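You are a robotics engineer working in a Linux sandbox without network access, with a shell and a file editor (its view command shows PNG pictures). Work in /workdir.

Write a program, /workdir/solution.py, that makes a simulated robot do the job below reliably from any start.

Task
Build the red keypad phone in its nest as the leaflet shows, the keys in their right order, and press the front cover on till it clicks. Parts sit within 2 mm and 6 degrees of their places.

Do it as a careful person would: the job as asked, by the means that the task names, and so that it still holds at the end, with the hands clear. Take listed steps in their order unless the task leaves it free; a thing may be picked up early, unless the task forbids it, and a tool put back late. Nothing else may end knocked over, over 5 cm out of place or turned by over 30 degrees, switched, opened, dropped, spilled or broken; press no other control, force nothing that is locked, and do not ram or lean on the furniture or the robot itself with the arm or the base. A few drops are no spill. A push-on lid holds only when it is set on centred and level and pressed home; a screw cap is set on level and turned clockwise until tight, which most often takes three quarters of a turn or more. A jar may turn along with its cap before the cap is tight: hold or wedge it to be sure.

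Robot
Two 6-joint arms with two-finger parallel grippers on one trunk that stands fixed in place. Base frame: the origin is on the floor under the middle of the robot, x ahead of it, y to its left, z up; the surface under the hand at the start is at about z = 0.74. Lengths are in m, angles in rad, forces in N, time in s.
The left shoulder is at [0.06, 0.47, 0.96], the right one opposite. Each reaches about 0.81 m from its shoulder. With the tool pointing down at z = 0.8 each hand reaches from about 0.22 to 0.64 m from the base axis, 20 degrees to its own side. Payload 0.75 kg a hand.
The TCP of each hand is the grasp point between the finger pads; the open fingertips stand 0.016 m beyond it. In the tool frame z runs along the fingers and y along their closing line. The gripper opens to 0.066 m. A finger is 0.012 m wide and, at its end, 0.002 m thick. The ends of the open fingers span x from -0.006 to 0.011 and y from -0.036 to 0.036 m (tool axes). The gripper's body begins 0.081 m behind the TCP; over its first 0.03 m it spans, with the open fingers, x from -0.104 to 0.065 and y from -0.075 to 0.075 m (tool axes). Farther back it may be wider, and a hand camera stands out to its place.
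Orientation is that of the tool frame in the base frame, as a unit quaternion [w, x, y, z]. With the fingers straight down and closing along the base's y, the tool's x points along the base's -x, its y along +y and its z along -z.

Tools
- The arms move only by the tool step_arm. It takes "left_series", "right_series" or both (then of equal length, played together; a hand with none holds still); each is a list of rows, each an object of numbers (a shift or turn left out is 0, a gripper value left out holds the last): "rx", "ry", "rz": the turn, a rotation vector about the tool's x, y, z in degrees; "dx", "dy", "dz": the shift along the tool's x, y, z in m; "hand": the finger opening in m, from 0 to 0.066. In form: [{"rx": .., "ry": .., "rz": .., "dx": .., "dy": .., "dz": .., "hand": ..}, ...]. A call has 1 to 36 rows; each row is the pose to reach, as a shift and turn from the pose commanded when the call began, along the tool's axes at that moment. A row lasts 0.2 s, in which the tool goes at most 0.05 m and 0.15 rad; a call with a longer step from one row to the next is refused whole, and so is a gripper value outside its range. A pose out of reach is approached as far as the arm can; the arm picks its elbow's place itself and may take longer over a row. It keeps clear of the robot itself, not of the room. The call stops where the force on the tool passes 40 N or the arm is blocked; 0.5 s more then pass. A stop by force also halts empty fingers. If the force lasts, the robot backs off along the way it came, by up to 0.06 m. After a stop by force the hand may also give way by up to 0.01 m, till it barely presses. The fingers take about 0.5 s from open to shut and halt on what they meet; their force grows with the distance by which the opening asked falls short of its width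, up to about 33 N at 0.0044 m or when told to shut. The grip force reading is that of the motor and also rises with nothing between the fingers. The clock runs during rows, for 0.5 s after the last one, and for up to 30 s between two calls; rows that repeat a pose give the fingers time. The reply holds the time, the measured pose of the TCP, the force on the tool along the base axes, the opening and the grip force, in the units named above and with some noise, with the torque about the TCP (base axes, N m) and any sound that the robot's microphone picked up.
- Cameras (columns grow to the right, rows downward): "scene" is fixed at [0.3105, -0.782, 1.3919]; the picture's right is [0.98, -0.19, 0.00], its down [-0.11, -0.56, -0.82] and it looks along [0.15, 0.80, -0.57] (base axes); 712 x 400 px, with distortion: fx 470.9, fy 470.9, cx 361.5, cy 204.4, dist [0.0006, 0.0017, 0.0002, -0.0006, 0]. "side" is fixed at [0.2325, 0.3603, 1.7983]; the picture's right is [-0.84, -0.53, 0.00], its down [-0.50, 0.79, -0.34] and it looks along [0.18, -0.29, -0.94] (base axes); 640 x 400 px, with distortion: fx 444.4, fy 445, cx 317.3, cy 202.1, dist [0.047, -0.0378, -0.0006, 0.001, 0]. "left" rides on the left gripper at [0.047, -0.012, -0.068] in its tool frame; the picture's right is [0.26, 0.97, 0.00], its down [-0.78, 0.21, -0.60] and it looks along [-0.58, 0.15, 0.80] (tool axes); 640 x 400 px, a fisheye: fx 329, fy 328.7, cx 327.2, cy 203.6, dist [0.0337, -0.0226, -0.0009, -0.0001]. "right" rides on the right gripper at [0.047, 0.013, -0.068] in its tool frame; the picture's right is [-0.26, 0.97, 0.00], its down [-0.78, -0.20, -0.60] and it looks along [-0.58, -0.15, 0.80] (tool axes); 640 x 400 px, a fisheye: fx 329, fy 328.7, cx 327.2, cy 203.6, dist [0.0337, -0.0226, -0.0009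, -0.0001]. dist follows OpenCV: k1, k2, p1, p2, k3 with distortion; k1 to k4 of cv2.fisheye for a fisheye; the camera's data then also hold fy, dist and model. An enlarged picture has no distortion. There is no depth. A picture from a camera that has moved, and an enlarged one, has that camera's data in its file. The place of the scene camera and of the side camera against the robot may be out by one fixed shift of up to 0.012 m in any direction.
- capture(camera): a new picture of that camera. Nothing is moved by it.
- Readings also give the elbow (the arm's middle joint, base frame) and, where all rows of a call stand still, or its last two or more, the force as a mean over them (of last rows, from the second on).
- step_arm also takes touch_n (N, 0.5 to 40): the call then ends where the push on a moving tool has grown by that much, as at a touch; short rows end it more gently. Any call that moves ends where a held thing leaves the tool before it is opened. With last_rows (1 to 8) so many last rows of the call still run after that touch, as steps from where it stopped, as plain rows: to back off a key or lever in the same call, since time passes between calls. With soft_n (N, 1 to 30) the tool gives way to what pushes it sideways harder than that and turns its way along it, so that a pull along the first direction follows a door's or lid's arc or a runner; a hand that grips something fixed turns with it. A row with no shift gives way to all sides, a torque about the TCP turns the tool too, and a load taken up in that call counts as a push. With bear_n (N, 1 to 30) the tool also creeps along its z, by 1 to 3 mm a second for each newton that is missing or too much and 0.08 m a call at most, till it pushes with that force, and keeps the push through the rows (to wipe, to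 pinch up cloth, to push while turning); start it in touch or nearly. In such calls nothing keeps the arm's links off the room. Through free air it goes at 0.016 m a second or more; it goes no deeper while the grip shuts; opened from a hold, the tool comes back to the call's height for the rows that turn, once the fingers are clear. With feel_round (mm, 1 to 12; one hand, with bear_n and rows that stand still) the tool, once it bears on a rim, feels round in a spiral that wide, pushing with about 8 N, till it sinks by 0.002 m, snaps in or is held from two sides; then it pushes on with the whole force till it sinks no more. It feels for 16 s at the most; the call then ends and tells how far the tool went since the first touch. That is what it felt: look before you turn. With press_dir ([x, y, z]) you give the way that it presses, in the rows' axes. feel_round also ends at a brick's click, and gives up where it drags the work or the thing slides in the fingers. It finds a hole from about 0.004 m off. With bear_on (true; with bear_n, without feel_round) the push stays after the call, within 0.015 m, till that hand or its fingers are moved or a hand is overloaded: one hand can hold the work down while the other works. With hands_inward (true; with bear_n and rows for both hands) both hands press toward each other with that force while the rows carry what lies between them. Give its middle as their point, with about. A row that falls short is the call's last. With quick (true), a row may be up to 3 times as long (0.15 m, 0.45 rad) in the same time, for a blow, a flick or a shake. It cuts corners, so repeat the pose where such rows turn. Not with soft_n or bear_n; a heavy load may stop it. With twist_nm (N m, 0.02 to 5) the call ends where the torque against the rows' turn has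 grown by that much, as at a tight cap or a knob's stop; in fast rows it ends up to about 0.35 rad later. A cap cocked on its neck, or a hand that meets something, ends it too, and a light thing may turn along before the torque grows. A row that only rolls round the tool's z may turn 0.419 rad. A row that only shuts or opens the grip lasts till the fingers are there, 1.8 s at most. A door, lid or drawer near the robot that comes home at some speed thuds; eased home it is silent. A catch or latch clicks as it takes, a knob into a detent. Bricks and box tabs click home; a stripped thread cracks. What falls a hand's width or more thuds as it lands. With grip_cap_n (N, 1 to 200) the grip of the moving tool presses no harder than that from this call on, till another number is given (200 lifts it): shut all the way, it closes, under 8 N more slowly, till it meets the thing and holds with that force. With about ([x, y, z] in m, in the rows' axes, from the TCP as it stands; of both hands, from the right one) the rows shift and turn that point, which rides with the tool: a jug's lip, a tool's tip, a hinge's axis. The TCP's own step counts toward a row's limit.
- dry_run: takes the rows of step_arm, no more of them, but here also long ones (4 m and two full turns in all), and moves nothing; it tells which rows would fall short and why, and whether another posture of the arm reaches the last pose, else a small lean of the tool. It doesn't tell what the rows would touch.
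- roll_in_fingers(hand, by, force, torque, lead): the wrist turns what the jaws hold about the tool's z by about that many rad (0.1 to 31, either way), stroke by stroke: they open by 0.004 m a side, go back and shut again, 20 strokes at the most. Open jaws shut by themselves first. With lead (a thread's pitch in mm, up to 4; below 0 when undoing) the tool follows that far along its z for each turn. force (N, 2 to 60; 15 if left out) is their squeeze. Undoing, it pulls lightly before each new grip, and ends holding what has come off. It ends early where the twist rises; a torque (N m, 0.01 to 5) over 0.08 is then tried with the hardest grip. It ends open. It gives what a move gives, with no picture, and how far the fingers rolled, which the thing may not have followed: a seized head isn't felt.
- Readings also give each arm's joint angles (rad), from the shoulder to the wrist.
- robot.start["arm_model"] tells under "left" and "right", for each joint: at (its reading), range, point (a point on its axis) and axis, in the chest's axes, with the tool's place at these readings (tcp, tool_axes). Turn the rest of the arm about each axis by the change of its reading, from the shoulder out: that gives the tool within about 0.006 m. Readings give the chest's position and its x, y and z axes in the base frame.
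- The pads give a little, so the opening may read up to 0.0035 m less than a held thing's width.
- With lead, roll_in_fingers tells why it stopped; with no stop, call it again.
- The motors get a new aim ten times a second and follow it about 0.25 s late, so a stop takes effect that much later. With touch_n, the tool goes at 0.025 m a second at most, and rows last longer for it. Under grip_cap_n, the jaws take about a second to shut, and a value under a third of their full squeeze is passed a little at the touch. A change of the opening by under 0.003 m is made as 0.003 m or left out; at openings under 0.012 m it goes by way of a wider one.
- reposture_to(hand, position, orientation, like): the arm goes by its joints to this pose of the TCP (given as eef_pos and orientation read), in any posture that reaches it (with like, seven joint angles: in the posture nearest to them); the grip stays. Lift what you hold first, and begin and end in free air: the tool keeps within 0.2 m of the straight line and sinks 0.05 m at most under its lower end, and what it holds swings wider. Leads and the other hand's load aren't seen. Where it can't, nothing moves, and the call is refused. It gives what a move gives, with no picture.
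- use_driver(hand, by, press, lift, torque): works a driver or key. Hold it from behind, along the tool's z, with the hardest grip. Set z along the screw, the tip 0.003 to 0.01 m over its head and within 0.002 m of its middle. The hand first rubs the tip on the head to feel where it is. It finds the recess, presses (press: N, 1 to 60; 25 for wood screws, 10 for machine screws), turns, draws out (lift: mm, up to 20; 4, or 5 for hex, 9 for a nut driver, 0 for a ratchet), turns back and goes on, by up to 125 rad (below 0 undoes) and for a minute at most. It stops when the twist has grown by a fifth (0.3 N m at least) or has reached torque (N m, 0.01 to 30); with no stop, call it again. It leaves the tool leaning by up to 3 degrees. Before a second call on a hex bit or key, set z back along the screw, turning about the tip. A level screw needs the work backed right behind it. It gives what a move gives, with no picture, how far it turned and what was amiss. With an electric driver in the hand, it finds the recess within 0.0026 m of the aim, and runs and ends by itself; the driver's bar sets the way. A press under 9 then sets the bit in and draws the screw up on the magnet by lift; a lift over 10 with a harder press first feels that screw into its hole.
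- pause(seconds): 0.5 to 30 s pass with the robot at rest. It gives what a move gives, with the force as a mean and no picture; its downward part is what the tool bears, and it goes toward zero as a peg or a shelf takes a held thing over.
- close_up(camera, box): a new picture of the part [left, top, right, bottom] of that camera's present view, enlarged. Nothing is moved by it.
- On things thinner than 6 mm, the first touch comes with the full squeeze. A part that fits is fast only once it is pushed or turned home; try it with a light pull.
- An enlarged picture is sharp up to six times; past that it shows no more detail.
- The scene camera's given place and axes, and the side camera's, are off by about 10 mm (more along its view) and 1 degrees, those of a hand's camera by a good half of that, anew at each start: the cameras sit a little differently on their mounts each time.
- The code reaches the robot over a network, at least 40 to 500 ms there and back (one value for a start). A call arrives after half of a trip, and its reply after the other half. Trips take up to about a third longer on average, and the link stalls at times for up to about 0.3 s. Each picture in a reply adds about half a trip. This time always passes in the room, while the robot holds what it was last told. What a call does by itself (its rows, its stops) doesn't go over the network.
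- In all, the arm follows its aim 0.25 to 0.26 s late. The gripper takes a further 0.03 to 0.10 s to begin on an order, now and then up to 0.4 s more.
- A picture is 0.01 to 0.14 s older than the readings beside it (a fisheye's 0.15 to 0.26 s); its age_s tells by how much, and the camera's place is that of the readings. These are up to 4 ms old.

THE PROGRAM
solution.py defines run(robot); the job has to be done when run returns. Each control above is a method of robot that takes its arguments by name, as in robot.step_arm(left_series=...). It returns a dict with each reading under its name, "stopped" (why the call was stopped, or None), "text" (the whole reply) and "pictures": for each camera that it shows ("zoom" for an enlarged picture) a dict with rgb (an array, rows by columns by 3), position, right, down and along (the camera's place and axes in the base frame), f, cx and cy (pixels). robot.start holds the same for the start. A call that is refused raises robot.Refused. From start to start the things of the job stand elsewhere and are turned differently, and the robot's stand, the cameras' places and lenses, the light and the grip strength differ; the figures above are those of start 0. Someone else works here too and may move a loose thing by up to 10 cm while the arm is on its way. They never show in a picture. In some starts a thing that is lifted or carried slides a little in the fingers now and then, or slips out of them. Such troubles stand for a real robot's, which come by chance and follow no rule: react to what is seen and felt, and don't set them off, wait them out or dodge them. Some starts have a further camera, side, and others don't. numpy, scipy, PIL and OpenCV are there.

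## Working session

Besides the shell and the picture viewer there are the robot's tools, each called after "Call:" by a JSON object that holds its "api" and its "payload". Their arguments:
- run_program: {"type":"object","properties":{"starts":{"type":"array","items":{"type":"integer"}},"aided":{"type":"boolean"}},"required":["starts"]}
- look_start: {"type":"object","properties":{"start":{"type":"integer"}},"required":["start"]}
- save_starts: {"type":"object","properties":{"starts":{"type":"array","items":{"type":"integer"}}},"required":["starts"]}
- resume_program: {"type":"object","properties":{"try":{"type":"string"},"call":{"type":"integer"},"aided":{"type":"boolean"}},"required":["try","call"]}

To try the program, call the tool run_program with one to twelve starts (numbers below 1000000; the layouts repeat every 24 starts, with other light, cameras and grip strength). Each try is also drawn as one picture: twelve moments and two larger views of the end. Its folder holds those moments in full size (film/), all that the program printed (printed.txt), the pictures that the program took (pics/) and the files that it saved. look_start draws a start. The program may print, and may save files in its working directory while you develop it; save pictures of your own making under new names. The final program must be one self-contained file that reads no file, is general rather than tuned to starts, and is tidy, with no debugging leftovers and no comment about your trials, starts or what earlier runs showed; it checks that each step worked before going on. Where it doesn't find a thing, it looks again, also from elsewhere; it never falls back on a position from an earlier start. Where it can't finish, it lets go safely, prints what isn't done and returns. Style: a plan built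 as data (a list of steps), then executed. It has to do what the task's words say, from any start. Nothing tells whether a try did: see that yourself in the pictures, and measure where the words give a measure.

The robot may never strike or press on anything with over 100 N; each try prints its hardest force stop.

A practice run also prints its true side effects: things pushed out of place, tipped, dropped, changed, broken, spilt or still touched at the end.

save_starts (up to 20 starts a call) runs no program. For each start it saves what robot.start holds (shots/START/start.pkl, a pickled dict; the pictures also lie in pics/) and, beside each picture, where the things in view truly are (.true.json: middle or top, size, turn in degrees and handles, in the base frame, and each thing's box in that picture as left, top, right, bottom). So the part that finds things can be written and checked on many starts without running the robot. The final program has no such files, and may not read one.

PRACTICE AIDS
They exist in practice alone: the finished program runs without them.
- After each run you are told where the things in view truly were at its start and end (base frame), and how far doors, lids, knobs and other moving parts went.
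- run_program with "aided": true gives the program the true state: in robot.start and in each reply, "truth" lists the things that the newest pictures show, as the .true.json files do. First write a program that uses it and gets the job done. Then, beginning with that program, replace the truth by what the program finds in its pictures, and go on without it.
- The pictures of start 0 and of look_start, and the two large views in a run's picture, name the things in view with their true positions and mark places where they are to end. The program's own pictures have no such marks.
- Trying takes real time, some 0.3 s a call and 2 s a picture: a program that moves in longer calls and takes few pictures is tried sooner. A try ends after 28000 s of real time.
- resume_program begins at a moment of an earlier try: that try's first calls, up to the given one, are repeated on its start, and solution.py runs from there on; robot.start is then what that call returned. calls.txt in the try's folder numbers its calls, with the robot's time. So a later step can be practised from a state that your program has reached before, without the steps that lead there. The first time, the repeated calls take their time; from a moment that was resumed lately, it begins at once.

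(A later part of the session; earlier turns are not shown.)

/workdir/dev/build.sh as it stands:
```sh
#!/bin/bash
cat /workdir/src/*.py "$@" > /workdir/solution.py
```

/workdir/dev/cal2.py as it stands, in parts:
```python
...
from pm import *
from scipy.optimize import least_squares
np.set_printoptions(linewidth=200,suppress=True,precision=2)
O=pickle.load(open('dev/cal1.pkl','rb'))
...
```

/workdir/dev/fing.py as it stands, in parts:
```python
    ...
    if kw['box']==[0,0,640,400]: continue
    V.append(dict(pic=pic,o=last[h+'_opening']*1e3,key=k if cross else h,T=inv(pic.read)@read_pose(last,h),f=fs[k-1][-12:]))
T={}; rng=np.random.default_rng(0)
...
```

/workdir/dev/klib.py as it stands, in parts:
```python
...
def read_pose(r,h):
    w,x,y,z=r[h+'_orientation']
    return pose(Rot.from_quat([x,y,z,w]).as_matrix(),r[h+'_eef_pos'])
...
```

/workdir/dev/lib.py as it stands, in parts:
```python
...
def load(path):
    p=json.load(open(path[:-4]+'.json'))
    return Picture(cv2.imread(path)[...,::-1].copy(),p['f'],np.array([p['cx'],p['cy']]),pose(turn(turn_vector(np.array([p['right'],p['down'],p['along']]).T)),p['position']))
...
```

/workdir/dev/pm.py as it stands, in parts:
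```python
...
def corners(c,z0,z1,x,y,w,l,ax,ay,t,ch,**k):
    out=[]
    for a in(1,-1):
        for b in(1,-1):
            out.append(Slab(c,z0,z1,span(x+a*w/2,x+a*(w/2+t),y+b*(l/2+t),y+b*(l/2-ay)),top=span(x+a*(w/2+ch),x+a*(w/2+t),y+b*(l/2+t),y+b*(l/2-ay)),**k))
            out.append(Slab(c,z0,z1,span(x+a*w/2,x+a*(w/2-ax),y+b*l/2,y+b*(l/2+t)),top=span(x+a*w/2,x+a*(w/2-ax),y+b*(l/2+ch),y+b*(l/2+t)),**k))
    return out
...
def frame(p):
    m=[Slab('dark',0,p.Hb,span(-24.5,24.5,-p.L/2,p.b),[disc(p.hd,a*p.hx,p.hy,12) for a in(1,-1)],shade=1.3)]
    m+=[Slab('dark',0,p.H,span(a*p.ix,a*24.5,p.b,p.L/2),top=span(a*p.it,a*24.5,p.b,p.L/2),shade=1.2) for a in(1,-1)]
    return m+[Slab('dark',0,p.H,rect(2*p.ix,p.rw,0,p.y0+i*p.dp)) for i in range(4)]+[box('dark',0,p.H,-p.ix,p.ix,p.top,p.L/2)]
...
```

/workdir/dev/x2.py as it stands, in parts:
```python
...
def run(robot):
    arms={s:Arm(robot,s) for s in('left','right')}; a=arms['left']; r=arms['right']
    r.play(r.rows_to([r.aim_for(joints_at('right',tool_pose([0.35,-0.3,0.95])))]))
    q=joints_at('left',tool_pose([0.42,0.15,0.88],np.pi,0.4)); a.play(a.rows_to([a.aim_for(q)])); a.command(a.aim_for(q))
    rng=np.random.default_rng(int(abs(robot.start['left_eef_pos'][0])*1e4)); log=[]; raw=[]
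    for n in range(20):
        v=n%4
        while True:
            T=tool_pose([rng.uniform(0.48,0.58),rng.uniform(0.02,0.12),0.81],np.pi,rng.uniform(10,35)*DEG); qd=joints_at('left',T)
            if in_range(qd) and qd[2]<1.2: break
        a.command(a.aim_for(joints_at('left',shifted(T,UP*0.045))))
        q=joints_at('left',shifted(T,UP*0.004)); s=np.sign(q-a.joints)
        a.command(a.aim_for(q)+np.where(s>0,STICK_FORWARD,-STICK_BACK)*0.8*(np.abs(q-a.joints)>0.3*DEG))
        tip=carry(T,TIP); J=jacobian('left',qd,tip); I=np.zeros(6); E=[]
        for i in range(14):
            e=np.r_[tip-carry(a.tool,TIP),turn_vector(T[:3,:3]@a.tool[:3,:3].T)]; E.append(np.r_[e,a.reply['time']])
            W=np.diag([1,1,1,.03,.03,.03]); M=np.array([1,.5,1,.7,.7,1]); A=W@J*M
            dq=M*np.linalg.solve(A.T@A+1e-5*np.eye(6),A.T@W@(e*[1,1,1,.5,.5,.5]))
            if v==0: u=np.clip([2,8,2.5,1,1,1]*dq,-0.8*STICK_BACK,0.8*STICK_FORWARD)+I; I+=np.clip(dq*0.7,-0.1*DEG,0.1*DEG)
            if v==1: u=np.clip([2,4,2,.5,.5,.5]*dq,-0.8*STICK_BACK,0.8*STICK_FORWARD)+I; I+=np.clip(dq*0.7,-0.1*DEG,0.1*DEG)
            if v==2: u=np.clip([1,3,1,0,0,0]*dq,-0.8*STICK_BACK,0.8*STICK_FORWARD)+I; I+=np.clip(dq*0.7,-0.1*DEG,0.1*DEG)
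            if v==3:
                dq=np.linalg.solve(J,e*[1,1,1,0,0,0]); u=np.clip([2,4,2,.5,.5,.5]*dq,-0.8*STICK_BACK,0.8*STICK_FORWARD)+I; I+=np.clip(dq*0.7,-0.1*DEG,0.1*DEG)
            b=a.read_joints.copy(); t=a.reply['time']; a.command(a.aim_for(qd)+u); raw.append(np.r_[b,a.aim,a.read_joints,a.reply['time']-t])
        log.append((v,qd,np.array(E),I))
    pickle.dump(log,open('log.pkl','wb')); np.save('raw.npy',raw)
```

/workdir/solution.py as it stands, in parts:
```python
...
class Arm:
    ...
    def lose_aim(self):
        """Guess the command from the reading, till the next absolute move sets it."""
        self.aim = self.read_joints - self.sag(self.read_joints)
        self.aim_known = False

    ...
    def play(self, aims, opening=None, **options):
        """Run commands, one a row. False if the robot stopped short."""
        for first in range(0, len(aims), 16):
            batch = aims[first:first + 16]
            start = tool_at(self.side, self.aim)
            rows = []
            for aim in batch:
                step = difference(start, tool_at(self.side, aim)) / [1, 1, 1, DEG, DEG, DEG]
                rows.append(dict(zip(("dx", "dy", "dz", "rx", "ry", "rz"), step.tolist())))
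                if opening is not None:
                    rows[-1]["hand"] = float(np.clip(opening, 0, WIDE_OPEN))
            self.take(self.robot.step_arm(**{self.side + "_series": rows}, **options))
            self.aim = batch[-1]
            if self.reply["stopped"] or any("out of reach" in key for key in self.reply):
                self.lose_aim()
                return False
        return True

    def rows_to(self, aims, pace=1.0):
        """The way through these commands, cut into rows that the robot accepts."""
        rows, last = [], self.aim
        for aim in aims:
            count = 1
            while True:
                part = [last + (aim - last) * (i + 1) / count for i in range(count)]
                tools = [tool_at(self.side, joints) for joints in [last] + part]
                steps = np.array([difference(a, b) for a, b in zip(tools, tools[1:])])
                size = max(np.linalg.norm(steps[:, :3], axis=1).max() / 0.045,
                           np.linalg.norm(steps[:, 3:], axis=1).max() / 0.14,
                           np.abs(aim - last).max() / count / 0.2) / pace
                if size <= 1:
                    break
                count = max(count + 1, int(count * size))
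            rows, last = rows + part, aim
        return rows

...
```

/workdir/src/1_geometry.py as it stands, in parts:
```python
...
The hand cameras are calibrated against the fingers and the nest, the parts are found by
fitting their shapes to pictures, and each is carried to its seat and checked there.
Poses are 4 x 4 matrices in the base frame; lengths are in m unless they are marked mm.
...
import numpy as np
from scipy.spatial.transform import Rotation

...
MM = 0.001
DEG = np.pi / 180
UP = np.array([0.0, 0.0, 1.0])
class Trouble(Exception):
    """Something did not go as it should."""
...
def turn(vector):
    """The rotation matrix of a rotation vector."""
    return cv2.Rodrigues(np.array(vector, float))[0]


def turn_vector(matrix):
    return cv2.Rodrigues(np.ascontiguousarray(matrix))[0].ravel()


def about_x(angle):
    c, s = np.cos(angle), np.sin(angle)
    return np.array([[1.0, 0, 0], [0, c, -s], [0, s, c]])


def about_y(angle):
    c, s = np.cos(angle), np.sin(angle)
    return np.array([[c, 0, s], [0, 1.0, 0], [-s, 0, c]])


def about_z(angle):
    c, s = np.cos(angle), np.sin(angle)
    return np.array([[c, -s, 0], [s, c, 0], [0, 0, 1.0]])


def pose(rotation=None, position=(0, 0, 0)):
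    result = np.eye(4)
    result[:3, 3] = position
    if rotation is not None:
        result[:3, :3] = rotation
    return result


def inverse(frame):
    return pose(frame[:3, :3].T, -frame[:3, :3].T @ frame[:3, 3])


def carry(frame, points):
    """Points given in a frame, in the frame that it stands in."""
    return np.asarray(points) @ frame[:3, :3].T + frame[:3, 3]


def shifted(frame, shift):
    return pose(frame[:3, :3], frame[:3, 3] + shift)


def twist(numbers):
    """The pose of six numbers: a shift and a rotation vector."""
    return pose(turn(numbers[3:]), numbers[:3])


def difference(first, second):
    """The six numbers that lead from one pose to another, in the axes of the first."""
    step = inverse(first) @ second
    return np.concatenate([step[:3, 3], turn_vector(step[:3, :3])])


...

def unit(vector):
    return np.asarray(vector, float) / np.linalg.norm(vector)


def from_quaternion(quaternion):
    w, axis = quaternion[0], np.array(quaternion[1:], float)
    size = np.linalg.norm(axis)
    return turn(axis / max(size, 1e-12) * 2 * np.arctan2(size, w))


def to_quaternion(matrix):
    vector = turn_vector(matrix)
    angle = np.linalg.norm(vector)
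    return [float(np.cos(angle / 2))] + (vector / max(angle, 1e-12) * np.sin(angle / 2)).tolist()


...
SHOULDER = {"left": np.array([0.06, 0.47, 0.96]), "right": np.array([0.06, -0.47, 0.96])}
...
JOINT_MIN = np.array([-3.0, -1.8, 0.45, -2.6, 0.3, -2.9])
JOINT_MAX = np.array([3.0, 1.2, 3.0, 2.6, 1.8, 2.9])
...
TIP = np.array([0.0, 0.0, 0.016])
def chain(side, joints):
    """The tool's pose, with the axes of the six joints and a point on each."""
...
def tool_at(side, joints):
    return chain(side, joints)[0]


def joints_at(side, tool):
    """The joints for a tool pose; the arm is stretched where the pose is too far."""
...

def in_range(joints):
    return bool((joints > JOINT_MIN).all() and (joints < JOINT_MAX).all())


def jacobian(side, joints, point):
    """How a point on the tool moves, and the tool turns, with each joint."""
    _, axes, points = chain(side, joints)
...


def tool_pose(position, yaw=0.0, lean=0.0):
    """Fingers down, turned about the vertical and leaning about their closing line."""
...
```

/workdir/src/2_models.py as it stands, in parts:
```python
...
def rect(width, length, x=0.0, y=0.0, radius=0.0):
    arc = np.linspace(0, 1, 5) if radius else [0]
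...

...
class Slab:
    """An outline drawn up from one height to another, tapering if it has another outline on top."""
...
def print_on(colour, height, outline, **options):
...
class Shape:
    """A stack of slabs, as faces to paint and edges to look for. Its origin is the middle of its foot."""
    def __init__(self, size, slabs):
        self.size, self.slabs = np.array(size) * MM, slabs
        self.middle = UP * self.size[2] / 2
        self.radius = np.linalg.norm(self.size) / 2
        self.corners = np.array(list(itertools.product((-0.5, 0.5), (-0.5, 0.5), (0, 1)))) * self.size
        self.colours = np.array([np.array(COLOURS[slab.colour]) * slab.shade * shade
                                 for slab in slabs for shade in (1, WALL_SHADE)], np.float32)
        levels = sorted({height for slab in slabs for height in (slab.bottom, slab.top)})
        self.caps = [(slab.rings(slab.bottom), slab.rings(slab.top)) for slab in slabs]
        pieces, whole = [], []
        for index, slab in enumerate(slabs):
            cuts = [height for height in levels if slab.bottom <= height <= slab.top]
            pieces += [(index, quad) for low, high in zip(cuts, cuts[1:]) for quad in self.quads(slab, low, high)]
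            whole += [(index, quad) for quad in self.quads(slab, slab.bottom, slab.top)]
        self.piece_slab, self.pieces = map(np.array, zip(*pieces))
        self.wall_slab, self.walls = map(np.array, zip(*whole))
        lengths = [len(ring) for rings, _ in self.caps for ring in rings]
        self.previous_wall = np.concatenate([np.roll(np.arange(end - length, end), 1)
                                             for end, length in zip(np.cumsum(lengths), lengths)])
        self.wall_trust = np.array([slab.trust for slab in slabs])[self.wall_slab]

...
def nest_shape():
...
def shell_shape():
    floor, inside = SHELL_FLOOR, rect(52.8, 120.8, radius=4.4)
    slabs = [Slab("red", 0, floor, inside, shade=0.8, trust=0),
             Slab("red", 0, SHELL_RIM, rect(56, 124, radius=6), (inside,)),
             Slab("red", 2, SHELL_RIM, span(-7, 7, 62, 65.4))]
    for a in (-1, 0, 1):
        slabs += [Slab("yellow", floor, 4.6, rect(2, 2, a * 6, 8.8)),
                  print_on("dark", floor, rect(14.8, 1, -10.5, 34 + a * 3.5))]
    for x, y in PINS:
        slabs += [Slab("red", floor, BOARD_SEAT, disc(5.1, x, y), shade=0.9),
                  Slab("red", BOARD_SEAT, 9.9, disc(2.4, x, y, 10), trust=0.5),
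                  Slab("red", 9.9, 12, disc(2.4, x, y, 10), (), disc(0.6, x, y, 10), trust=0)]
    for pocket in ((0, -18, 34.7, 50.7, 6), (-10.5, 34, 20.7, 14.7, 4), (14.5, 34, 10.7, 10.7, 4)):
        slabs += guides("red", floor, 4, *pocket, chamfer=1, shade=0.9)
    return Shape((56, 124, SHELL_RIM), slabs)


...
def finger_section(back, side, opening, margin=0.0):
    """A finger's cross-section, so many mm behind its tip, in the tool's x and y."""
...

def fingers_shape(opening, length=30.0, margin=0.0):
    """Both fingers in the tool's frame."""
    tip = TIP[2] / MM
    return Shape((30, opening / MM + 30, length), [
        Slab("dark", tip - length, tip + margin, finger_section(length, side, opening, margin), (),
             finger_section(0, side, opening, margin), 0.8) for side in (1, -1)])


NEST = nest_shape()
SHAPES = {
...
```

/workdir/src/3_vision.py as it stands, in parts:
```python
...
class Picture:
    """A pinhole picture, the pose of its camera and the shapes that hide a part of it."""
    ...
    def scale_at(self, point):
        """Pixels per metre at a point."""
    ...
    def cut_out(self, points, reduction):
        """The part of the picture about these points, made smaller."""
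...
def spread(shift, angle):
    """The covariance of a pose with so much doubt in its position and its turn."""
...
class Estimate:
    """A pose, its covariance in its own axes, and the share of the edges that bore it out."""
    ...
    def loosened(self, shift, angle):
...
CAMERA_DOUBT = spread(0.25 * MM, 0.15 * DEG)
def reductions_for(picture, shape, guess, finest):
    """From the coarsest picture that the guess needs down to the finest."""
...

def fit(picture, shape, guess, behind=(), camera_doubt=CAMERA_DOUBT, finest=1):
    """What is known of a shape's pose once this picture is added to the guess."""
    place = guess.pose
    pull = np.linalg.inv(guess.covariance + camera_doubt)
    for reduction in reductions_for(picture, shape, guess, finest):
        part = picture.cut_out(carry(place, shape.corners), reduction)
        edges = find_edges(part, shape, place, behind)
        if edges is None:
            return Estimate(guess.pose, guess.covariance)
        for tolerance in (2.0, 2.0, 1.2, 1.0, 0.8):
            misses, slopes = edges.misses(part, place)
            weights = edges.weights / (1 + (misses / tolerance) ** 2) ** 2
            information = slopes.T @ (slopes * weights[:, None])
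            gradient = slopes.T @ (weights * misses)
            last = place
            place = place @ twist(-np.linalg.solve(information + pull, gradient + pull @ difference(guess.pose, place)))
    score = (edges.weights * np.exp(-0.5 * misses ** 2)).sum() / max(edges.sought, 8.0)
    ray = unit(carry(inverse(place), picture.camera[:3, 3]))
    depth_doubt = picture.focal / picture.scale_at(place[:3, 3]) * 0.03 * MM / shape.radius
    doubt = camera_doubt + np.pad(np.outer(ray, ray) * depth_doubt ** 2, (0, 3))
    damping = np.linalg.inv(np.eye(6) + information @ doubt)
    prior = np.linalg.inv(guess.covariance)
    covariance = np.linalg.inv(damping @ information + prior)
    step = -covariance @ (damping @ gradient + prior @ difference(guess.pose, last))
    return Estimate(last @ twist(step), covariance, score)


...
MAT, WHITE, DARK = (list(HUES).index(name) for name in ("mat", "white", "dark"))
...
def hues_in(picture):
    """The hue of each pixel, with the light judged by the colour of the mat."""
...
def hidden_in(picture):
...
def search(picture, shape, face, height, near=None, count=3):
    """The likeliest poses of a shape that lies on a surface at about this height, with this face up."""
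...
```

```bash
cd /workdir && python3 - <<'E'
s=open('/workdir/src/2_models.py').read()
s=s.replace('print_on("dark", floor, rect(14.8, 1, -10.5, 34 + a * 3.5))','print_on("red", floor, rect(14.8, 1, -10.5, 34 + a * 3.5), shade=0.4)')
open('/workdir/src/2_models.py','w').write(s)
s=open('/workdir/src/3_vision.py').read()
s=s.replace('''def fit(picture, shape, guess, behind=(), camera_doubt=CAMERA_DOUBT, finest=1):
    """What is known of a shape's pose once this picture is added to the guess."""
    place = guess.pose
''','''def fit(picture, shape, guess, behind=(), camera_doubt=CAMERA_DOUBT, finest=1, start=None):
    """What is known of a shape's pose once this picture is added to the guess."""
    start = start or guess
    place = start.pose
''').replace("for reduction in reductions_for(picture, shape, guess, finest):","for reduction in reductions_for(picture, shape, start, finest):")
s+='''

def turned_round(estimate, shape):
    """The same estimate with the shape's ends exchanged, about its axis that is nearest to upright."""
    half_turn = np.diag(np.where(np.arange(3) == np.abs(estimate.pose[2, :3]).argmax(), 1.0, -1.0))
    return Estimate(estimate.pose @ pose(half_turn, shape.middle - half_turn @ shape.middle), estimate.covariance)


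def best_fit(picture, shape, guesses, behind=(), camera_doubt=CAMERA_DOUBT):
    """Fit each guess roughly, either way round, and the best of them exactly."""
    rough = int(np.clip(picture.scale_at(guesses[0].pose[:3, 3]) * shape.radius / 70, 1, 3))
    tries = [fit(picture, shape, way, behind, camera_doubt, rough)
             for guess in guesses for way in (guess, turned_round(guess, shape))]
    best = max(tries, key=lambda estimate: estimate.score)
    return fit(picture, shape, Estimate(best.pose, spread(0.01, 0.3)), behind, camera_doubt,
               start=best.loosened(0.7 * MM, 2 * DEG))
'''
open('/workdir/src/3_vision.py','w').write(s)
E
cat > src/4_arm.py <<'E'


# ---------------------------------------------------------------- free space

FLOOR_PLAN = (np.array([0.1, -0.75]), np.array([1.0, 0.75]))
PLAN_CELL = 1 * MM
RACK_HEIGHT = 0.011
CLUTTER_HEIGHT = 0.03
LEAFLET_SLOPE = 2.6


class Terrain:
    """Heights over a grid that lies in the x-y plane of a frame."""

    def __init__(self, frame, low, cell, heights):
        self.to_local, self.low, self.cell, self.heights = inverse(frame), low, cell, heights

    def gaps(self, points):
        local = carry(self.to_local, points)
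        index = np.clip((local[..., :2] - self.low) / self.cell, 0, np.array(self.heights.shape) - 1).astype(int)
        return local[..., 2] - self.heights[index[..., 0], index[..., 1]]


def round_kernel(diameter):
    return cv2.getStructuringElement(cv2.MORPH_ELLIPSE, (int(diameter) | 1,) * 2)


class Table:
    """Where the pictures have shown bare mat, and what stands in the hands' way."""

    def __init__(self, height):
        self.height = height
        size = tuple(np.round((FLOOR_PLAN[1] - FLOOR_PLAN[0]) / PLAN_CELL).astype(int))
        self.bare = np.zeros(size, bool)
        self.age = np.full(size, -1, np.int16)
        self.epoch = 0
        self.tall = np.zeros(size, np.float32)
        self.terrain = None

    def on_plan(self, picture, image):
        """An image of the picture's size, laid on the table's grid."""
        seen = inverse(picture.camera) @ pose(None, [*(FLOOR_PLAN[0] + PLAN_CELL / 2), self.height])
        lens = np.array([[picture.focal, 0, picture.centre[0]], [0, picture.focal, picture.centre[1]], [0, 0, 1]])
        return cv2.warpPerspective(image, lens @ (seen[:3, [1, 0, 3]] * (PLAN_CELL, PLAN_CELL, 1)), self.bare.shape[::-1],
                                   flags=cv2.INTER_NEAREST | cv2.WARP_INVERSE_MAP)

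    def note(self, picture, steepest=50 * DEG):
        """Bare mat in any picture counts, unless something has been moved since."""
        rows, columns = np.mgrid[:picture.size[1], :picture.size[0]]
        rays = np.dstack([columns - picture.centre[0], rows - picture.centre[1], np.full(rows.shape, picture.focal)])
        steep = rays @ -picture.camera[2, :3] > np.cos(steepest) * np.linalg.norm(rays, axis=2)
        marks = self.on_plan(picture, np.uint8((1 + (hues_in(picture) == MAT)) * (steep & ~hidden_in(picture))))
        marks[self.depths(picture) <= 0] = 0
        seen = marks > 0
        self.bare[seen] = ((marks == 2) | (self.bare & (self.age == self.epoch)))[seen]
        self.age[seen] = self.epoch
        self.terrain = None

    def depths(self, picture):
        along = picture.camera[:3, 2]
        x, y = (FLOOR_PLAN[0][k] + np.arange(self.bare.shape[k], dtype=np.float32) * PLAN_CELL for k in (0, 1))
        return along[0] * x[:, None] + along[1] * y + float(along[2] * self.height - along @ picture.camera[:3, 3])

    def find_leaflet(self, nest):
        """Whatever covers a wide area beyond the nest's middle is taken to rise steeply from its near edge."""
        covered = np.uint8(~self.bare & (self.age >= 0))[::4, ::4].copy()
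        outline = (carry(nest, NEST.corners[[0, 2, 6, 4]] * 1.25)[:, :2] - FLOOR_PLAN[0]) / PLAN_CELL / 4
        cv2.fillConvexPoly(covered, np.int32(outline[:, ::-1]), 0)
        covered[:int((nest[0, 3] - FLOOR_PLAN[0][0]) / PLAN_CELL / 4)] = 0
        wide = cv2.morphologyEx(covered, cv2.MORPH_OPEN, np.ones((13, 41), np.uint8))
        behind = np.cumsum(np.maximum.accumulate(cv2.dilate(wide, np.ones((3, 9), np.uint8)), axis=0), axis=0)
        heights = np.float32(behind * 4 * PLAN_CELL * LEAFLET_SLOPE)
        self.tall = cv2.resize(heights, self.bare.shape[::-1], interpolation=cv2.INTER_NEAREST)
        self.terrain = None

    def gaps(self, points):
        """How far points are above anything that may lie or stand on the table."""
        if self.terrain is None:
            things = cv2.dilate(np.uint8(~self.bare), np.ones((21, 21), np.uint8))
            self.terrain = Terrain(pose(None, UP * self.height), FLOOR_PLAN[0], PLAN_CELL,
                                   np.maximum(things * np.float32(CLUTTER_HEIGHT), self.tall))
        return self.terrain.gaps(points)


def box_points(x, y, z):
    """Points on the edges of a box."""
    grid = np.array(list(itertools.product(range(4), repeat=3)))
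    grid = grid[np.isin(grid, (0, 3)).sum(axis=1) >= 2]
    low, high = np.array([x, y, z]).T
    return low + (high - low) * grid / 3


def finger_points(opening, backs):
    """Points round the fingers, in rings so many mm behind their tips."""
    rings = [np.column_stack([finger_section(back, side, opening) * MM, np.full(4, TIP[2] - back * MM)])
             for back in backs for side in (1, -1)]
    return np.vstack([ring + (np.roll(ring, -1, 0) - ring) * share for ring in rings for share in (0, 0.25, 0.5, 0.75)])


PALM = np.vstack([box_points((-0.104, 0.03), (-0.035, 0.035), (-0.15, -0.081)),
                  box_points((-0.03, 0.03), (-0.075, 0.075), (-0.11, -0.081)),
                  box_points((0.035, 0.068), (-0.035, 0.035), (-0.11, -0.064)),
                  box_points((-0.03, 0.03), (-0.04, 0.04), (-0.22, -0.15))])
OPEN_HAND = np.vstack([PALM, finger_points(0.066, (0, 30))[np.arange(64) % 16 < 4], [TIP]])


# ---------------------------------------------------------------- the arms

CAMERA_MOUNT = {
    side: pose(turn(turn_vector(np.array([[0.256 * sign, 0.967, 0.0],
                                          [-0.776, 0.204 * sign, -0.597],
                                          [-0.578, 0.152 * sign, 0.802]]).T)),
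               [0.047, -0.0125 * sign, -0.068])
    for side, sign in (("left", 1), ("right", -1))}
WIDE_OPEN = 0.066
JOINT_SIGNS = {"left": np.array([-1.0, 1, 1, -1, 1, -1]), "right": np.ones(6)}
JOINT_EFFORT = np.array([2.0, 2.0, 1.5, 0.7, 1.0, 0.5])

# A joint sticks while its command is within a band about the point where it just bears its
# load, and creeps toward that point meanwhile.
STICK_FORWARD = np.array([0.17, 0.75, 0.55, 0.2, 0.2, 0.2]) * DEG
STICK_BACK = np.array([0.17, 1.1, 0.6, 0.2, 0.2, 0.2]) * DEG
CREEP_GAIN = np.array([2.0, 6.0, 2.5, 1.0, 1.0, 1.0])
SAG_PER_METRE = np.array([0.0, 2.2, 0.8, 0.0, 0.0, 0.0]) * DEG


class Arm:
    """One arm with its camera: its calibration, its commands and its last reading."""

    def __init__(self, robot, side, table):
        self.robot, self.side, self.table = robot, side, table
        self.lens = robot.start["pictures"][side]
        self.offsets = np.zeros(6)
        self.mount = CAMERA_MOUNT[side]
        self.load = np.zeros((0, 3))
        self.take(robot.start)
        self.lose_aim()

    def take(self, reply):
        self.reply = reply
        read = pose(from_quaternion(reply[self.side + "_orientation"]), reply[self.side + "_eef_pos"])
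        self.read_joints = joints_at(self.side, read)
        self.opening = reply[self.side + "_opening"]

    def lose_aim(self):
        """Guess the command from the reading, till the next absolute move sets it."""
        self.aim = self.read_joints - self.sag(self.read_joints)
        self.aim_known = False

    @property
    def joints(self):
        return self.read_joints + self.offsets

    @property
    def tool(self):
        return tool_at(self.side, self.joints)

    def solve(self, tool, slack=0.0):
        """The joints for a tool pose, or None where it is out of reach."""
        joints = joints_at(self.side, tool)
        return joints if in_range(joints, slack) and in_range(joints - self.offsets) else None

    def sag(self, joints):
        tool, _, points = chain(self.side, joints)
        middle = (points[3] + tool[:3, 3]) / 2
        return SAG_PER_METRE * np.linalg.norm((middle - points)[:, :2], axis=1)

    def aim_for(self, joints, before=None):
        """The command at which the arm rests with these true joint angles, coming from those before."""
        aim = joints - self.offsets - self.sag(joints)
        if before is not None:
            aim += np.clip(2 * (joints - before), -0.7 * STICK_BACK, 0.7 * STICK_FORWARD)
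        return aim

    def play(self, aims, opening=None, **options):
        """Run commands, one a row. False if the robot stopped short."""
        for first in range(0, len(aims), 30):
            batch = aims[first:first + 30]
            start = tool_at(self.side, self.aim)
            rows = []
            for aim in batch:
                step = difference(start, tool_at(self.side, aim)) / [1, 1, 1, DEG, DEG, DEG]
                rows.append(dict(zip(("dx", "dy", "dz", "rx", "ry", "rz"), step.round(6).tolist())))
                if opening is not None:
                    rows[-1]["hand"] = float(np.clip(opening, 0, WIDE_OPEN))
            self.take(self.robot.step_arm(**{self.side + "_series": rows}, **options))
            self.aim = batch[-1]
            if self.reply["stopped"] or any("out of reach" in key for key in self.reply):
                self.lose_aim()
                return False
        return True

    def rows_to(self, aims, pace=1.0):
        """The way through these commands, cut into rows that the robot accepts."""
        rows, last = [], self.aim
        for aim in aims:
            count = 1
            while True:
                part = [last + (aim - last) * (i + 1) / count for i in range(count)]
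                tools = [tool_at(self.side, joints) for joints in [last] + part]
                steps = np.array([difference(a, b) for a, b in zip(tools, tools[1:])])
                size = max(np.linalg.norm(steps[:, :3], axis=1).max() / 0.04,
                           np.linalg.norm(steps[:, 3:], axis=1).max() / 0.14,
                           np.abs(aim - last).max() / count / 0.18) / pace
                if size <= 1:
                    break
                count = max(count + 1, int(count * size))
            rows, last = rows + part, aim
        return rows

    def fix_aim(self):
        """Repeat the command as an absolute move, after which it is known exactly."""
        tool = tool_at(self.side, self.aim)
        like = np.insert(self.aim * JOINT_SIGNS[self.side], 2, 0.0)
        self.take(self.robot.reposture_to(hand=self.side, position=tool[:3, 3].tolist(),
                                          orientation=to_quaternion(tool[:3, :3]), like=like.tolist()))
        self.aim_known = True

    def clearance(self, joints):
        """The least gap under the hand and its load."""
        return self.table.gaps(carry(tool_at(self.side, joints), np.vstack([OPEN_HAND, self.load]))).min()

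    def raised(self, joints, height):
        """A posture with the tool higher by so much, drawn back as far as the reach demands."""
        tool = tool_at(self.side, joints)
        inward = unit((SHOULDER[self.side] - tool[:3, 3]) * (1, 1, 0))
        for back in np.arange(0.2, 1.5, 0.3) * height:
            lifted = self.solve(shifted(tool, UP * height + inward * back))
            if lifted is not None:
                return lifted
        return joints - np.array([0, 2 * height, 0, 0, 0, 0])

    def route(self, goal):
        """Postures that lead to the goal with the most room that there is to be had."""
        start, best = self.joints, None
        enough = min(0.02, self.clearance(start), self.clearance(goal)) - 0.002
        for height in (0.0, 0.03, 0.06, 0.1, 0.16, 0.24):
            way = [self.raised(start, height), self.raised(goal, height), goal] if height else [goal]
            room = min(self.clearance(a + (b - a) * share) for a, b in zip([start] + way, way)
                       for share in np.linspace(0, 1, 3 + int(np.abs(b - a).max() / 0.06)))
            if room >= enough:
                return way
            if best is None or room > best[0]:
                best = room, way
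        if best[0] < min(enough, 0) - 0.02:
            raise Trouble("no free way for the %s hand" % self.side)
        return best[1]

    def go(self, goal, opening=None):
        """Move through free air to a posture."""
        way = self.route(goal)
        aims = [self.aim_for(joints, before) for joints, before in zip(way, [self.joints] + way)]
        if not self.play(self.rows_to(aims, 0.6 if len(self.load) else 1.0), opening):
            raise Trouble("the %s arm stopped on its way: %s" % (self.side, self.reply["stopped"]))
        if not self.aim_known:
            self.fix_aim()

    def slide(self, goal, pace=0.25):
        """Move the tool in a straight line to a pose. False if the robot stopped short."""
        start = self.tool
        step = difference(start, goal)
        count = 1 + int(np.linalg.norm(step[:3]) / 0.015)
        way = [joints_at(self.side, start @ twist(step * (i + 1) / count)) for i in range(count)]
        return self.play(self.rows_to([self.aim_for(joints, self.joints) for joints in way], pace))

    def miss(self, goal, point):
        """How far a point that rides with the tool, and the tool's turn, are from the goal's."""
        tool = self.tool
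        return np.concatenate([carry(goal, point) - carry(tool, point), turn_vector(goal[:3, :3] @ tool[:3, :3].T)])

    def settle(self, goal, point, sideways, upward, tries=25):
        """Correct the command till the point is that near its goal. Returns the remaining miss."""
        joints = joints_at(self.side, goal)
        weights, ease = np.array([1, 1, 1, 0.03, 0.03, 0.03]), np.array([1, 0.5, 1, 0.7, 0.7, 1])
        slopes = weights[:, None] * jacobian(self.side, joints, carry(goal, point)) * ease
        solver = ease[:, None] * np.linalg.solve(slopes.T @ slopes + 1e-5 * np.eye(6), slopes.T) * weights
        learnt = np.zeros(6)
        for done in range(tries):
            miss = self.miss(goal, point)
            slack = 1 + 1.5 * (done / tries) ** 2
            if (np.linalg.norm(miss[:2]) < sideways * slack and abs(miss[2]) < upward * slack
                    and np.linalg.norm(miss[3:]) < DEG * slack):
                break
            step = solver @ (miss * (1, 1, 1, 0.5, 0.5, 0.5))
            push = np.clip(CREEP_GAIN * step, -0.8 * STICK_BACK, 0.7 * STICK_FORWARD)
            if not self.play(self.rows_to([self.aim_for(joints) + push + learnt])):
                raise Trouble("the %s arm stopped: %s" % (self.side, self.reply["stopped"]))
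            learnt = np.clip(learnt + np.clip(0.7 * step, -0.1 * DEG, 0.1 * DEG), -DEG, DEG)
        return self.miss(goal, point)

    def grip(self, opening, **options):
        """Work the fingers and leave the arm's command as it is."""
        self.play([self.aim] * 2, opening, **options)

    def photo(self, point=None, radius=0.0):
        """An enlarged picture of a ball about a point, or of the whole view."""
        self.take(self.robot.pause(seconds=0.5))
        tool, (height, width) = self.tool, self.lens["rgb"].shape[:2]
        camera, box = tool @ self.mount, np.array([0.5 * width - 0.55 * height, 0, 0.5 * width + 0.55 * height, height])
        if point is not None:
            seen = carry(inverse(camera), point)
            aside = np.hypot(seen[0], seen[1]) + 1e-9
            centre = self.lens["f"] * np.arctan2(aside, seen[2]) * seen[:2] / aside + (self.lens["cx"], self.lens["cy"])
            half = np.clip(self.lens["f"] * np.arctan(radius / np.linalg.norm(seen)), 40, height / 2)
            centre = np.clip(centre, half, (width - half, height - half))
            box = np.concatenate([centre - half, centre + half])
        shot = self.robot.close_up(camera=self.side, box=[int(edge) for edge in box])["pictures"]["zoom"]
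        picture = Picture(np.asarray(shot["rgb"], np.uint8), shot["f"], np.array([shot["cx"], shot["cy"]]), camera,
                          [(fingers_shape(self.opening, 65, 0.5), tool)])
        picture.read_joints, picture.opening = self.read_joints, self.opening
        return picture

    def viewpoint(self, point, distance, toward=UP, spin=None):
        """A posture whose camera sees a point from about this direction, above the fingers."""
        postures, present = [], self.joints
        to_tool = inverse(self.mount) @ np.eye(4)
        for slant, bearing in [(0, 0)] + list(itertools.product((15, 30, 45), range(0, 360, 45))):
            aside = about_z(bearing * DEG) @ about_y(slant * DEG)
            off = np.arccos(np.clip(aside[:, 2] @ unit(toward), -1, 1))
            for roll, farther in itertools.product(np.arange(0, 360, 20) * DEG, (1.0, 1.3)):
                camera = pose(aside @ about_z(roll) @ about_x(np.pi - 14 * DEG), point + aside[:, 2] * distance * farther)
                joints = self.solve(camera @ to_tool, 0.08)
                if joints is not None:
                    cost = 4 * off + 3 * (farther - 1) + 0.25 * JOINT_EFFORT @ np.abs(joints - present) + 0.3 * abs(joints[3])
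                    postures.append((cost + (0 if spin is None else abs(joints[5] - spin)), len(postures), joints))
        for _, _, joints in sorted(postures):
            if self.clearance(joints) > 0.015:
                return joints
        raise Trouble("the %s camera cannot be brought to look there" % self.side)

    def look(self, point, distance, radius, toward=UP, spin=None):
        self.go(self.viewpoint(point, distance, toward, spin))
        return self.photo(point, radius)

    def park(self):
        outward = 0.25 if self.side == "left" else -0.25
        self.go(np.array([outward, -0.55, 2.25, 0.0, 1.3, np.clip(self.joints[5], -1.5, 1.5)]))


# ---------------------------------------------------------------- calibration

OFFSET_DOUBT = np.array([1.5, 0.7, 0.7, 4.0, 2.5, 2.0]) * DEG
MOUNT_DOUBT = np.array([7 * MM] * 3 + [1.2 * DEG] * 3)
NEST_DOUBT = np.array([0.1, 0.1, 0.01, 0.05 * DEG, 0.05 * DEG, 1.0])


class Calibration:
    """The joints' offsets, the cameras' mounts and the nest's pose, from sights of the fingers and the nest."""

    def __init__(self, arms):
        self.arms, self.sights = arms, []
        self.numbers = np.zeros(12 * len(arms) + 6)
        self.doubt = np.concatenate([OFFSET_DOUBT, MOUNT_DOUBT] * len(arms) + [NEST_DOUBT])
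        self.nest_guess = np.eye(4)

    @property
    def nest(self):
        return self.nest_guess @ twist(self.numbers[-6:])

    def of_arm(self, arm, numbers):
        first = 12 * self.arms.index(arm)
        return numbers[first:first + 6], CAMERA_MOUNT[arm.side] @ twist(numbers[first + 6:first + 12])

    def misses(self, numbers):
        result = [numbers / self.doubt]
        for arm, joints, seen, weight in self.sights:
            offsets, mount = self.of_arm(arm, numbers)
            thing = np.eye(4) if joints is None else (
                inverse(tool_at(arm.side, joints + offsets)) @ self.nest_guess @ twist(numbers[-6:]))
            result.append(weight @ difference(seen, inverse(mount) @ thing))
        return np.concatenate(result)

    def add(self, arm, picture, estimate, of_nest):
        seen = inverse(picture.camera) @ estimate.pose
        self.sights.append((arm, picture.read_joints if of_nest else None, seen,
                            np.linalg.cholesky(np.linalg.inv(estimate.covariance)).T))
        self.numbers = least_squares(self.misses, self.numbers, x_scale=self.doubt, loss="soft_l1", f_scale=2.5,
                                     max_nfev=12).x
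        for each in self.arms:
            each.offsets, each.mount = self.of_arm(each, self.numbers)
E
python3 - <<'E'
s=open('/workdir/src/1_geometry.py').read()
s=s.replace("from scipy.spatial","from scipy.optimize import least_squares\nfrom scipy.spatial")
s=s.replace('''def in_range(joints):
    return bool((joints > JOINT_MIN).all() and (joints < JOINT_MAX).all())''','''def in_range(joints, slack=0.0):
    return bool((joints > JOINT_MIN + slack).all() and (joints < JOINT_MAX - slack).all())''')
open('/workdir/src/1_geometry.py','w').write(s)
E
export OMP_NUM_THREADS=1 OPENBLAS_NUM_THREADS=1; cd dev; python3 - <<'E'
from lib import *
for s in('left','right'): print(tool_at(s,np.array([0.25 if s=='left' else -.25, -0.55, 2.25, 0.0, 1.3,0])))
print(joints_at('left',tool_pose([0.5,0.05,0.8],np.pi,0.3)),joints_at('left',tool_pose([0.5,0.05,0.8],0,-0.3)),joints_at('right',tool_pose([0.5,-0.15,0.8],np.pi,0.3)))
S=np.array([[pickle.load(open('/workdir/shots/%d/start.pkl'%n,'rb'))[s+'_eef_pos'] for s in('left','right')] for n in range(24)]); print(S.min(0),S.max(0))
E
```

```text
[[-0.96 -0.25  0.14  0.27]
 [-0.24  0.97  0.03  0.52]
 [-0.14  0.   -0.99  1.01]
 [ 0.    0.    0.    1.  ]]
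[[-0.96  0.25  0.14  0.27]
 [ 0.24  0.97 -0.03 -0.52]
 [-0.14  0.   -0.99  1.01]
 [ 0.    0.    0.    1.  ]]
[-0.83  0.97  0.91  0.25  1.07  2.21] [-0.83  0.97  0.91  0.25  1.07 -0.93] [ 0.7   0.71  1.41 -0.27  0.81 -2.28]
[[ 0.31  0.16  0.97]
 [ 0.28 -0.67  0.94]] [[ 0.45  0.35  1.08]
 [ 0.39 -0.03  1.08]]
```

```bash
cd /workdir && python3 - <<'E'
s=open('/workdir/src/2_models.py').read()
a=s.index('def fingers_shape'); b=s.index('NEST = nest_shape()')
s=s[:a]+'''def fingers_shape(opening, near, far, margin=0.0):
    """Both fingers in the tool's frame, between two distances behind their tips."""
    tip = TIP[2] / MM
    return Shape((30, 60, 30), [
        Slab("dark", tip - far, tip - near + margin, finger_section(far, side, opening, margin), (),
             finger_section(near, side, opening, margin), 0.8) for side in (1, -1)])


'''+s[b:]
s=s.replace('''        self.corners = np.array(list(itertools.product((-0.5, 0.5), (-0.5, 0.5), (0, 1)))) * self.size
''','''        self.corners = np.array(list(itertools.product((-0.5, 0.5), (-0.5, 0.5), (0, 1)))) * self.size
''')
open('/workdir/src/2_models.py','w').write(s)
s=open('/workdir/src/4_arm.py').read()
s=s.replace("fingers_shape(self.opening, 65, 0.5)","fingers_shape(self.opening, 0, 65, 0.5)").replace("inverse(self.mount) @ np.eye(4)","inverse(self.mount)")
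s+='''
    def add_fingers(self, arm):
        """Picture the fingers, half shut and open, to learn where the camera sits on the hand."""
        for opening in (0.028, WIDE_OPEN):
            arm.grip(opening)
            picture, tool = arm.photo(carry(arm.tool, TIP / 2), 0.03 + 0.3 * opening), arm.tool
            picture.hiding = [(fingers_shape(arm.opening, 28, 65, 1.0), tool)]
            fingers = fingers_shape(arm.opening, 0, 32)
            shifts = [np.zeros(3)] if opening == WIDE_OPEN else list(itertools.product((-0.01, 0, 0.01), repeat=3))
            tries = []
            for shift in shifts:
                start = tool @ pose(None, shift)
                picture.hiding = [(picture.hiding[0][0], start)]
                tries.append(fit(picture, fingers, Estimate(start, spread(0.006, 1.5 * DEG)), finest=5))
            best = max(tries, key=lambda estimate: estimate.score)
            for doubt in (2 * MM, 0.5 * MM):
                picture.hiding = [(picture.hiding[0][0], best.pose)]
                best = fit(picture, fingers, Estimate(best.pose, spread(0.02, 0.1)), (), spread(0.1 * MM, 0.3 * DEG),
                           start=best.loosened(doubt, 0))
            if best.score < 0.3:
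                return False
            self.add(arm, picture, best, of_nest=False)
        return True
'''
open('/workdir/src/4_arm.py','w').write(s)
s=open('/workdir/src/3_vision.py').read()
s=s.replace("picture.cut_out(carry(place, shape.corners), reduction)","picture.cut_out(carry(place, shape.walls.reshape(-1, 3)), reduction)")
open('/workdir/src/3_vision.py','w').write(s)
E
cat > src/6_job.py <<'E'


# ---------------------------------------------------------------- the workplace

TABLE_HEIGHT = 0.74
OVERVIEWS = ((0.45, 0.1, 25), (0.45, 0.1, 55), (0.4, 0.25, 25), (0.42, -0.05, 30))
NEST_VIEWS = (((0, 0, 1), 2.2), ((-0.7, 0, 1), -0.8), ((0, 0.7, 1), 0.7), ((-0.5, 0.5, 1), -2.4),
              ((-0.6, -0.3, 1), 0.8), ((0.3, 0.5, 1), 2.4), ((-0.9, 0.2, 1), 2.6))
SURVEY_X = (0.38, 0.53, 0.68)
SURVEY_Y = {"left": (0.5, 0.33, 0.16), "right": (-0.02, -0.19, -0.36)}


class Workplace:
    """The arms, the table and the nest, once they have been measured."""

    def __init__(self, robot):
        self.table = Table(TABLE_HEIGHT)
        self.arms = {side: Arm(robot, side, self.table) for side in ("right", "left")}
        self.calibration = Calibration(list(self.arms.values()))
        self.nest = None
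        self.survey_pictures = []
        self.active = None

    def use(self, side):
        """The arm on this side, with the other one out of its way."""
        if self.active != side:
            self.arms["left" if side == "right" else "right"].park()
            self.active = side
        return self.arms[side]

    def sight_nest(self, arm, picture, known):
        guesses = [Estimate(self.calibration.nest, spread(0.004, 2 * DEG))] if known else []
        for attempt in range(2):
            seen = best_fit(picture, NEST, guesses) if guesses else None
            if seen and seen.score > 0.5:
                if not self.calibration.has_nest:
                    self.calibration.guess_nest(seen.pose, TABLE_HEIGHT)
                self.calibration.add(arm, picture, seen, of_nest=True)
                return True
            guesses = search(picture, NEST, "top", TABLE_HEIGHT)
        return False

    def calibrate(self, side):
        arm, sign = self.use(side), 1 if side == "left" else -1
        fingers_seen = nest_seen = False
        for number, (x, y, lean) in enumerate(OVERVIEWS):
            if number >= 2 and fingers_seen and nest_seen:
                break
            arm.go(arm.solve(tool_pose([x, y * sign, TABLE_HEIGHT + 0.24], np.pi, lean * DEG)), WIDE_OPEN)
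            fingers_seen = fingers_seen or self.calibration.add_fingers(arm)
            picture = arm.photo()
            nest_seen |= self.sight_nest(arm, picture, nest_seen)
            picture.camera = arm.tool @ arm.mount
            self.table.note(picture)
        if not (fingers_seen and nest_seen):
            raise Trouble("the %s camera does not find the nest and its own fingers" % side)
        self.table.find_leaflet(self.calibration.nest)
        sights = 0
        for (x, y, z), spin in NEST_VIEWS:
            picture = arm.look(self.calibration.nest[:3, 3], 0.19, 0.1, (x, y * sign, z), spin * sign)
            sights += self.sight_nest(arm, picture, True)
        if sights < 4:
            raise Trouble("the %s arm could not be calibrated" % side)
        self.nest = self.calibration.nest
        self.table.height = self.nest[2, 3]

    def survey(self):
        """Picture the whole working area from above."""
        self.table.epoch += 1
        self.survey_pictures = []
        for side in sorted(SURVEY_Y, key=lambda side: side != self.active):
            arm = self.use(side)
            for number, y in enumerate(SURVEY_Y[side]):
                for x in SURVEY_X[::(-1) ** number]:
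                    picture = arm.look(np.array([x, y, self.table.height]), 0.22, 0.125)
                    self.table.note(picture)
                    self.survey_pictures.append(picture)
        self.table.find_leaflet(self.nest)
E
python3 - <<'E'
s=open('/workdir/src/4_arm.py').read()
s=s.replace('''        self.nest_guess = np.eye(4)

''','''        self.nest_guess, self.has_nest = np.eye(4), False

    def guess_nest(self, seen, height):
        self.nest_guess, self.has_nest = pose(about_z(yaw_of(seen)), [seen[0, 3], seen[1, 3], height]), True

''')
open('/workdir/src/4_arm.py','w').write(s)
s=open('/workdir/src/1_geometry.py').read()
s=s.replace('def unit(','''def yaw_of(frame):
    return np.arctan2(frame[1, 0], frame[0, 0])


def unit(''')
open('/workdir/src/1_geometry.py','w').write(s)
E
cat > dev/hook.py <<'E'


# ---- dev hooks
import pickle,os,time,traceback
np.set_printoptions(linewidth=200,suppress=True,precision=2)
META=[]; LOGF=open('log.txt','w')
def log(*a): print(*a,file=LOGF,flush=True)
def dump(name,x): pickle.dump(x,open(name,'wb'))
_photo=Arm.photo
def photo(self,*a,**k):
    p=_photo(self,*a,**k); p.number=len(META)
    META.append(dict(side=self.side,focal=p.focal,centre=p.centre,camera=p.camera,read=self.read_joints,opening=self.opening,tool=self.tool,time=self.reply['time'],epoch=self.table.epoch))
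    dump('meta.pkl',META); return p
Arm.photo=photo
_add=Calibration.add
def add(self,arm,picture,estimate,of_nest):
    pred=self.nest if of_nest else arm.tool; d=difference(pred,estimate.pose)
    _add(self,arm,picture,estimate,of_nest)
    log('cal',arm.side,picture.number,'nest' if of_nest else 'fing','%.2f'%estimate.score,d[:3]*1e3,d[3:]/DEG,'q',arm.read_joints)
    dump('cal.pkl',dict(sights=[(a.side,*r) for a,*r in self.sights],numbers=self.numbers,guess=self.nest_guess,nest=self.nest,arms={a.side:(a.offsets,a.mount) for a in self.arms}))
Calibration.add=add
E
cat > dev/x3.py <<'E'
def run(robot):
    w=Workplace(robot)
    for s in w.arms: w.calibrate(s)
    c=w.calibration; n=c.numbers
    for k in(0,12): log('off',n[k:k+6]/DEG,'mount',n[k+6:k+9]*1e3,n[k+9:k+12]/DEG)
    log('nest',c.nest[:3,3]*1e3,yaw_of(c.nest)/DEG,'res',np.sqrt((c.misses(n)[30:].reshape(-1,6)**2).mean(1)),time.process_time())
    w.survey(); dump('survey.pkl',[p.number for p in w.survey_pictures])
    cv2.imwrite('map.png',np.dstack([w.table.bare*255,(w.table.age>=0)*128,np.minimum(w.table.tall*2000,255)]).astype(np.uint8)[::-1,::-1])
    log(time.process_time())
E
dev/build.sh dev/hook.py dev/x3.py; python3 -m py_compile solution.py
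```

```text
(no output)
```

Call:
{"api": "run_program", "payload": {"starts": [0,12], "aided": true}}

```text
start 0: the program crashed; ended at 31 s after 24 calls; force stops 0; side effects: none; picture: runs/016_start0/film.png
truly, at the start (base frame, m): red back shell middle [0.371, 0.086, 0.746], turned 10.0 degrees; white battery middle [0.564, 0.243, 0.743], turned -117.0 degrees; ringer speaker middle [0.49, 0.282, 0.753], turned -90.0 degrees; keypad board middle [0.591, 0.426, 0.748], turned -82.0 degrees; small display middle [0.632, -0.037, 0.753], turned -75.0 degrees; earpiece middle [0.49, 0.382, 0.753], turned -90.0 degrees; key frame middle [0.439, -0.035, 0.741], turned -70.0 degrees; call key row middle [0.611, -0.109, 0.752], turned -104.0 degrees; key row one to three middle [0.407, -0.105, 0.743], turned -115.0 degrees; key row four to six middle [0.652, -0.168, 0.743], turned -87.0 degrees; key row seven to nine middle [0.467, -0.126, 0.754], turned -92.0 degrees; star key row middle [0.493, -0.11, 0.752], turned -86.0 degrees; red front cover middle [0.631, -0.313, 0.744], turned -146.0 degrees
truly, at the end (base frame, m): red back shell middle [0.371, 0.086, 0.746], turned 10.0 degrees; white battery middle [0.564, 0.243, 0.743], turned -117.0 degrees; ringer speaker middle [0.49, 0.282, 0.753], turned -90.0 degrees; vibration motor middle [0.49, 0.332, 0.753], turned -90.0 degrees; keypad board middle [0.591, 0.426, 0.748], turned -82.0 degrees; small display middle [0.632, -0.037, 0.753], turned -75.0 degrees; earpiece middle [0.49, 0.382, 0.753], turned -90.0 degrees; key frame middle [0.439, -0.035, 0.741], turned -70.0 degrees; call key row middle [0.611, -0.109, 0.752], turned -104.0 degrees; key row one to three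 middle [0.407, -0.105, 0.743], turned -115.0 degrees; key row four to six middle [0.652, -0.168, 0.743], turned -87.0 degrees; key row seven to nine middle [0.467, -0.126, 0.754], turned -92.0 degrees; star key row middle [0.493, -0.11, 0.752], turned -86.0 degrees; red front cover middle [0.631, -0.313, 0.744], turned -146.0 degrees
Traceback (most recent call last):
  File "solution.py", line 1334, in run
    for s in w.arms: w.calibrate(s)
                     ~~~~~~~~~~~^^^
  File "solution.py", line 1281, in calibrate
    arm.go(arm.solve(tool_pose([x, y * sign, TABLE_HEIGHT + 0.24], np.pi, lean * DEG)), WIDE_OPEN)
    ~~~~~~^^^^^^^^^^^^^^^^^^^^^^^^^^^^^^^^^^^^^^^^^^^^^^^^^^^^^^^^^^^^^^^^^^^^^^^^^^^^^^^^^^^^^^^^
  File "solution.py", line 1077, in go
    way = self.route(goal)
  File "solution.py", line 1062, in route
    enough = min(0.02, self.clearance(start), self.clearance(goal)) - 0.002
                                              ~~~~~~~~~~~~~~^^^^^^
  File "solution.py", line 1047, in clearance
    return self.table.gaps(carry(tool_at(self.side, joints), np.vstack([OPEN_HAND, self.load]))).min()
                                 ~~~~~~~^^^^^^^^^^^^^^^^^^^
  File "solution.py", line 137, in tool_at
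    return chain(side, joints)[0]
           ~~~~~^^^^^^^^^^^^^^
  File "solution.py", line 123, in chain
    waist = about_z(joints[0])
                    ~~~~~~^^^
TypeError: 'NoneType' object is not subscriptable

start 12: the program ran to its end; ended at 231 s after 129 calls; force stops 0; side effects: none; picture: runs/016_start12/film.png
truly, at the start (base frame, m): red back shell middle [0.336, 0.014, 0.746], turned 118.0 degrees; white battery middle [0.629, 0.184, 0.743], turned -95.0 degrees; ringer speaker middle [0.49, 0.232, 0.753], turned -90.0 degrees; vibration motor middle [0.49, 0.282, 0.753], turned -90.0 degrees; keypad board middle [0.622, 0.383, 0.741], turned -88.0 degrees; small display middle [0.607, -0.097, 0.747], turned -83.0 degrees; earpiece middle [0.49, 0.333, 0.753], turned -90.0 degrees; key frame middle [0.528, -0.088, 0.752], turned -75.0 degrees; call key row middle [0.612, -0.227, 0.743], turned -90.0 degrees; key row one to three middle [0.404, -0.148, 0.743], turned -108.0 degrees; key row four to six middle [0.681, -0.205, 0.743], turned -95.0 degrees; key row seven to nine middle [0.466, -0.07, 0.743], turned -100.0 degrees; star key row middle [0.425, -0.088, 0.743], turned -94.0 degrees; red front cover middle [0.544, -0.314, 0.744], turned 169.0 degrees
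truly, at the end (base frame, m): red back shell middle [0.336, 0.014, 0.746], turned 118.0 degrees; white battery middle [0.629, 0.184, 0.743], turned -95.0 degrees; ringer speaker middle [0.49, 0.232, 0.753], turned -90.0 degrees; keypad board middle [0.622, 0.383, 0.741], turned -88.0 degrees; small display middle [0.607, -0.097, 0.747], turned -83.0 degrees; earpiece middle [0.49, 0.333, 0.753], turned -90.0 degrees; key frame middle [0.528, -0.088, 0.752], turned -75.0 degrees; call key row middle [0.612, -0.227, 0.743], turned -90.0 degrees; key row one to three middle [0.404, -0.148, 0.743], turned -108.0 degrees; key row four to six middle [0.681, -0.205, 0.743], turned -95.0 degrees; key row seven to nine middle [0.466, -0.07, 0.743], turned -100.0 degrees; star key row middle [0.425, -0.088, 0.743], turned -94.0 degrees; red front cover middle [0.544, -0.314, 0.744], turned 169.0 degrees; leaflet middle [0.782, 0.061, 0.873], turned -93.0 degrees
```

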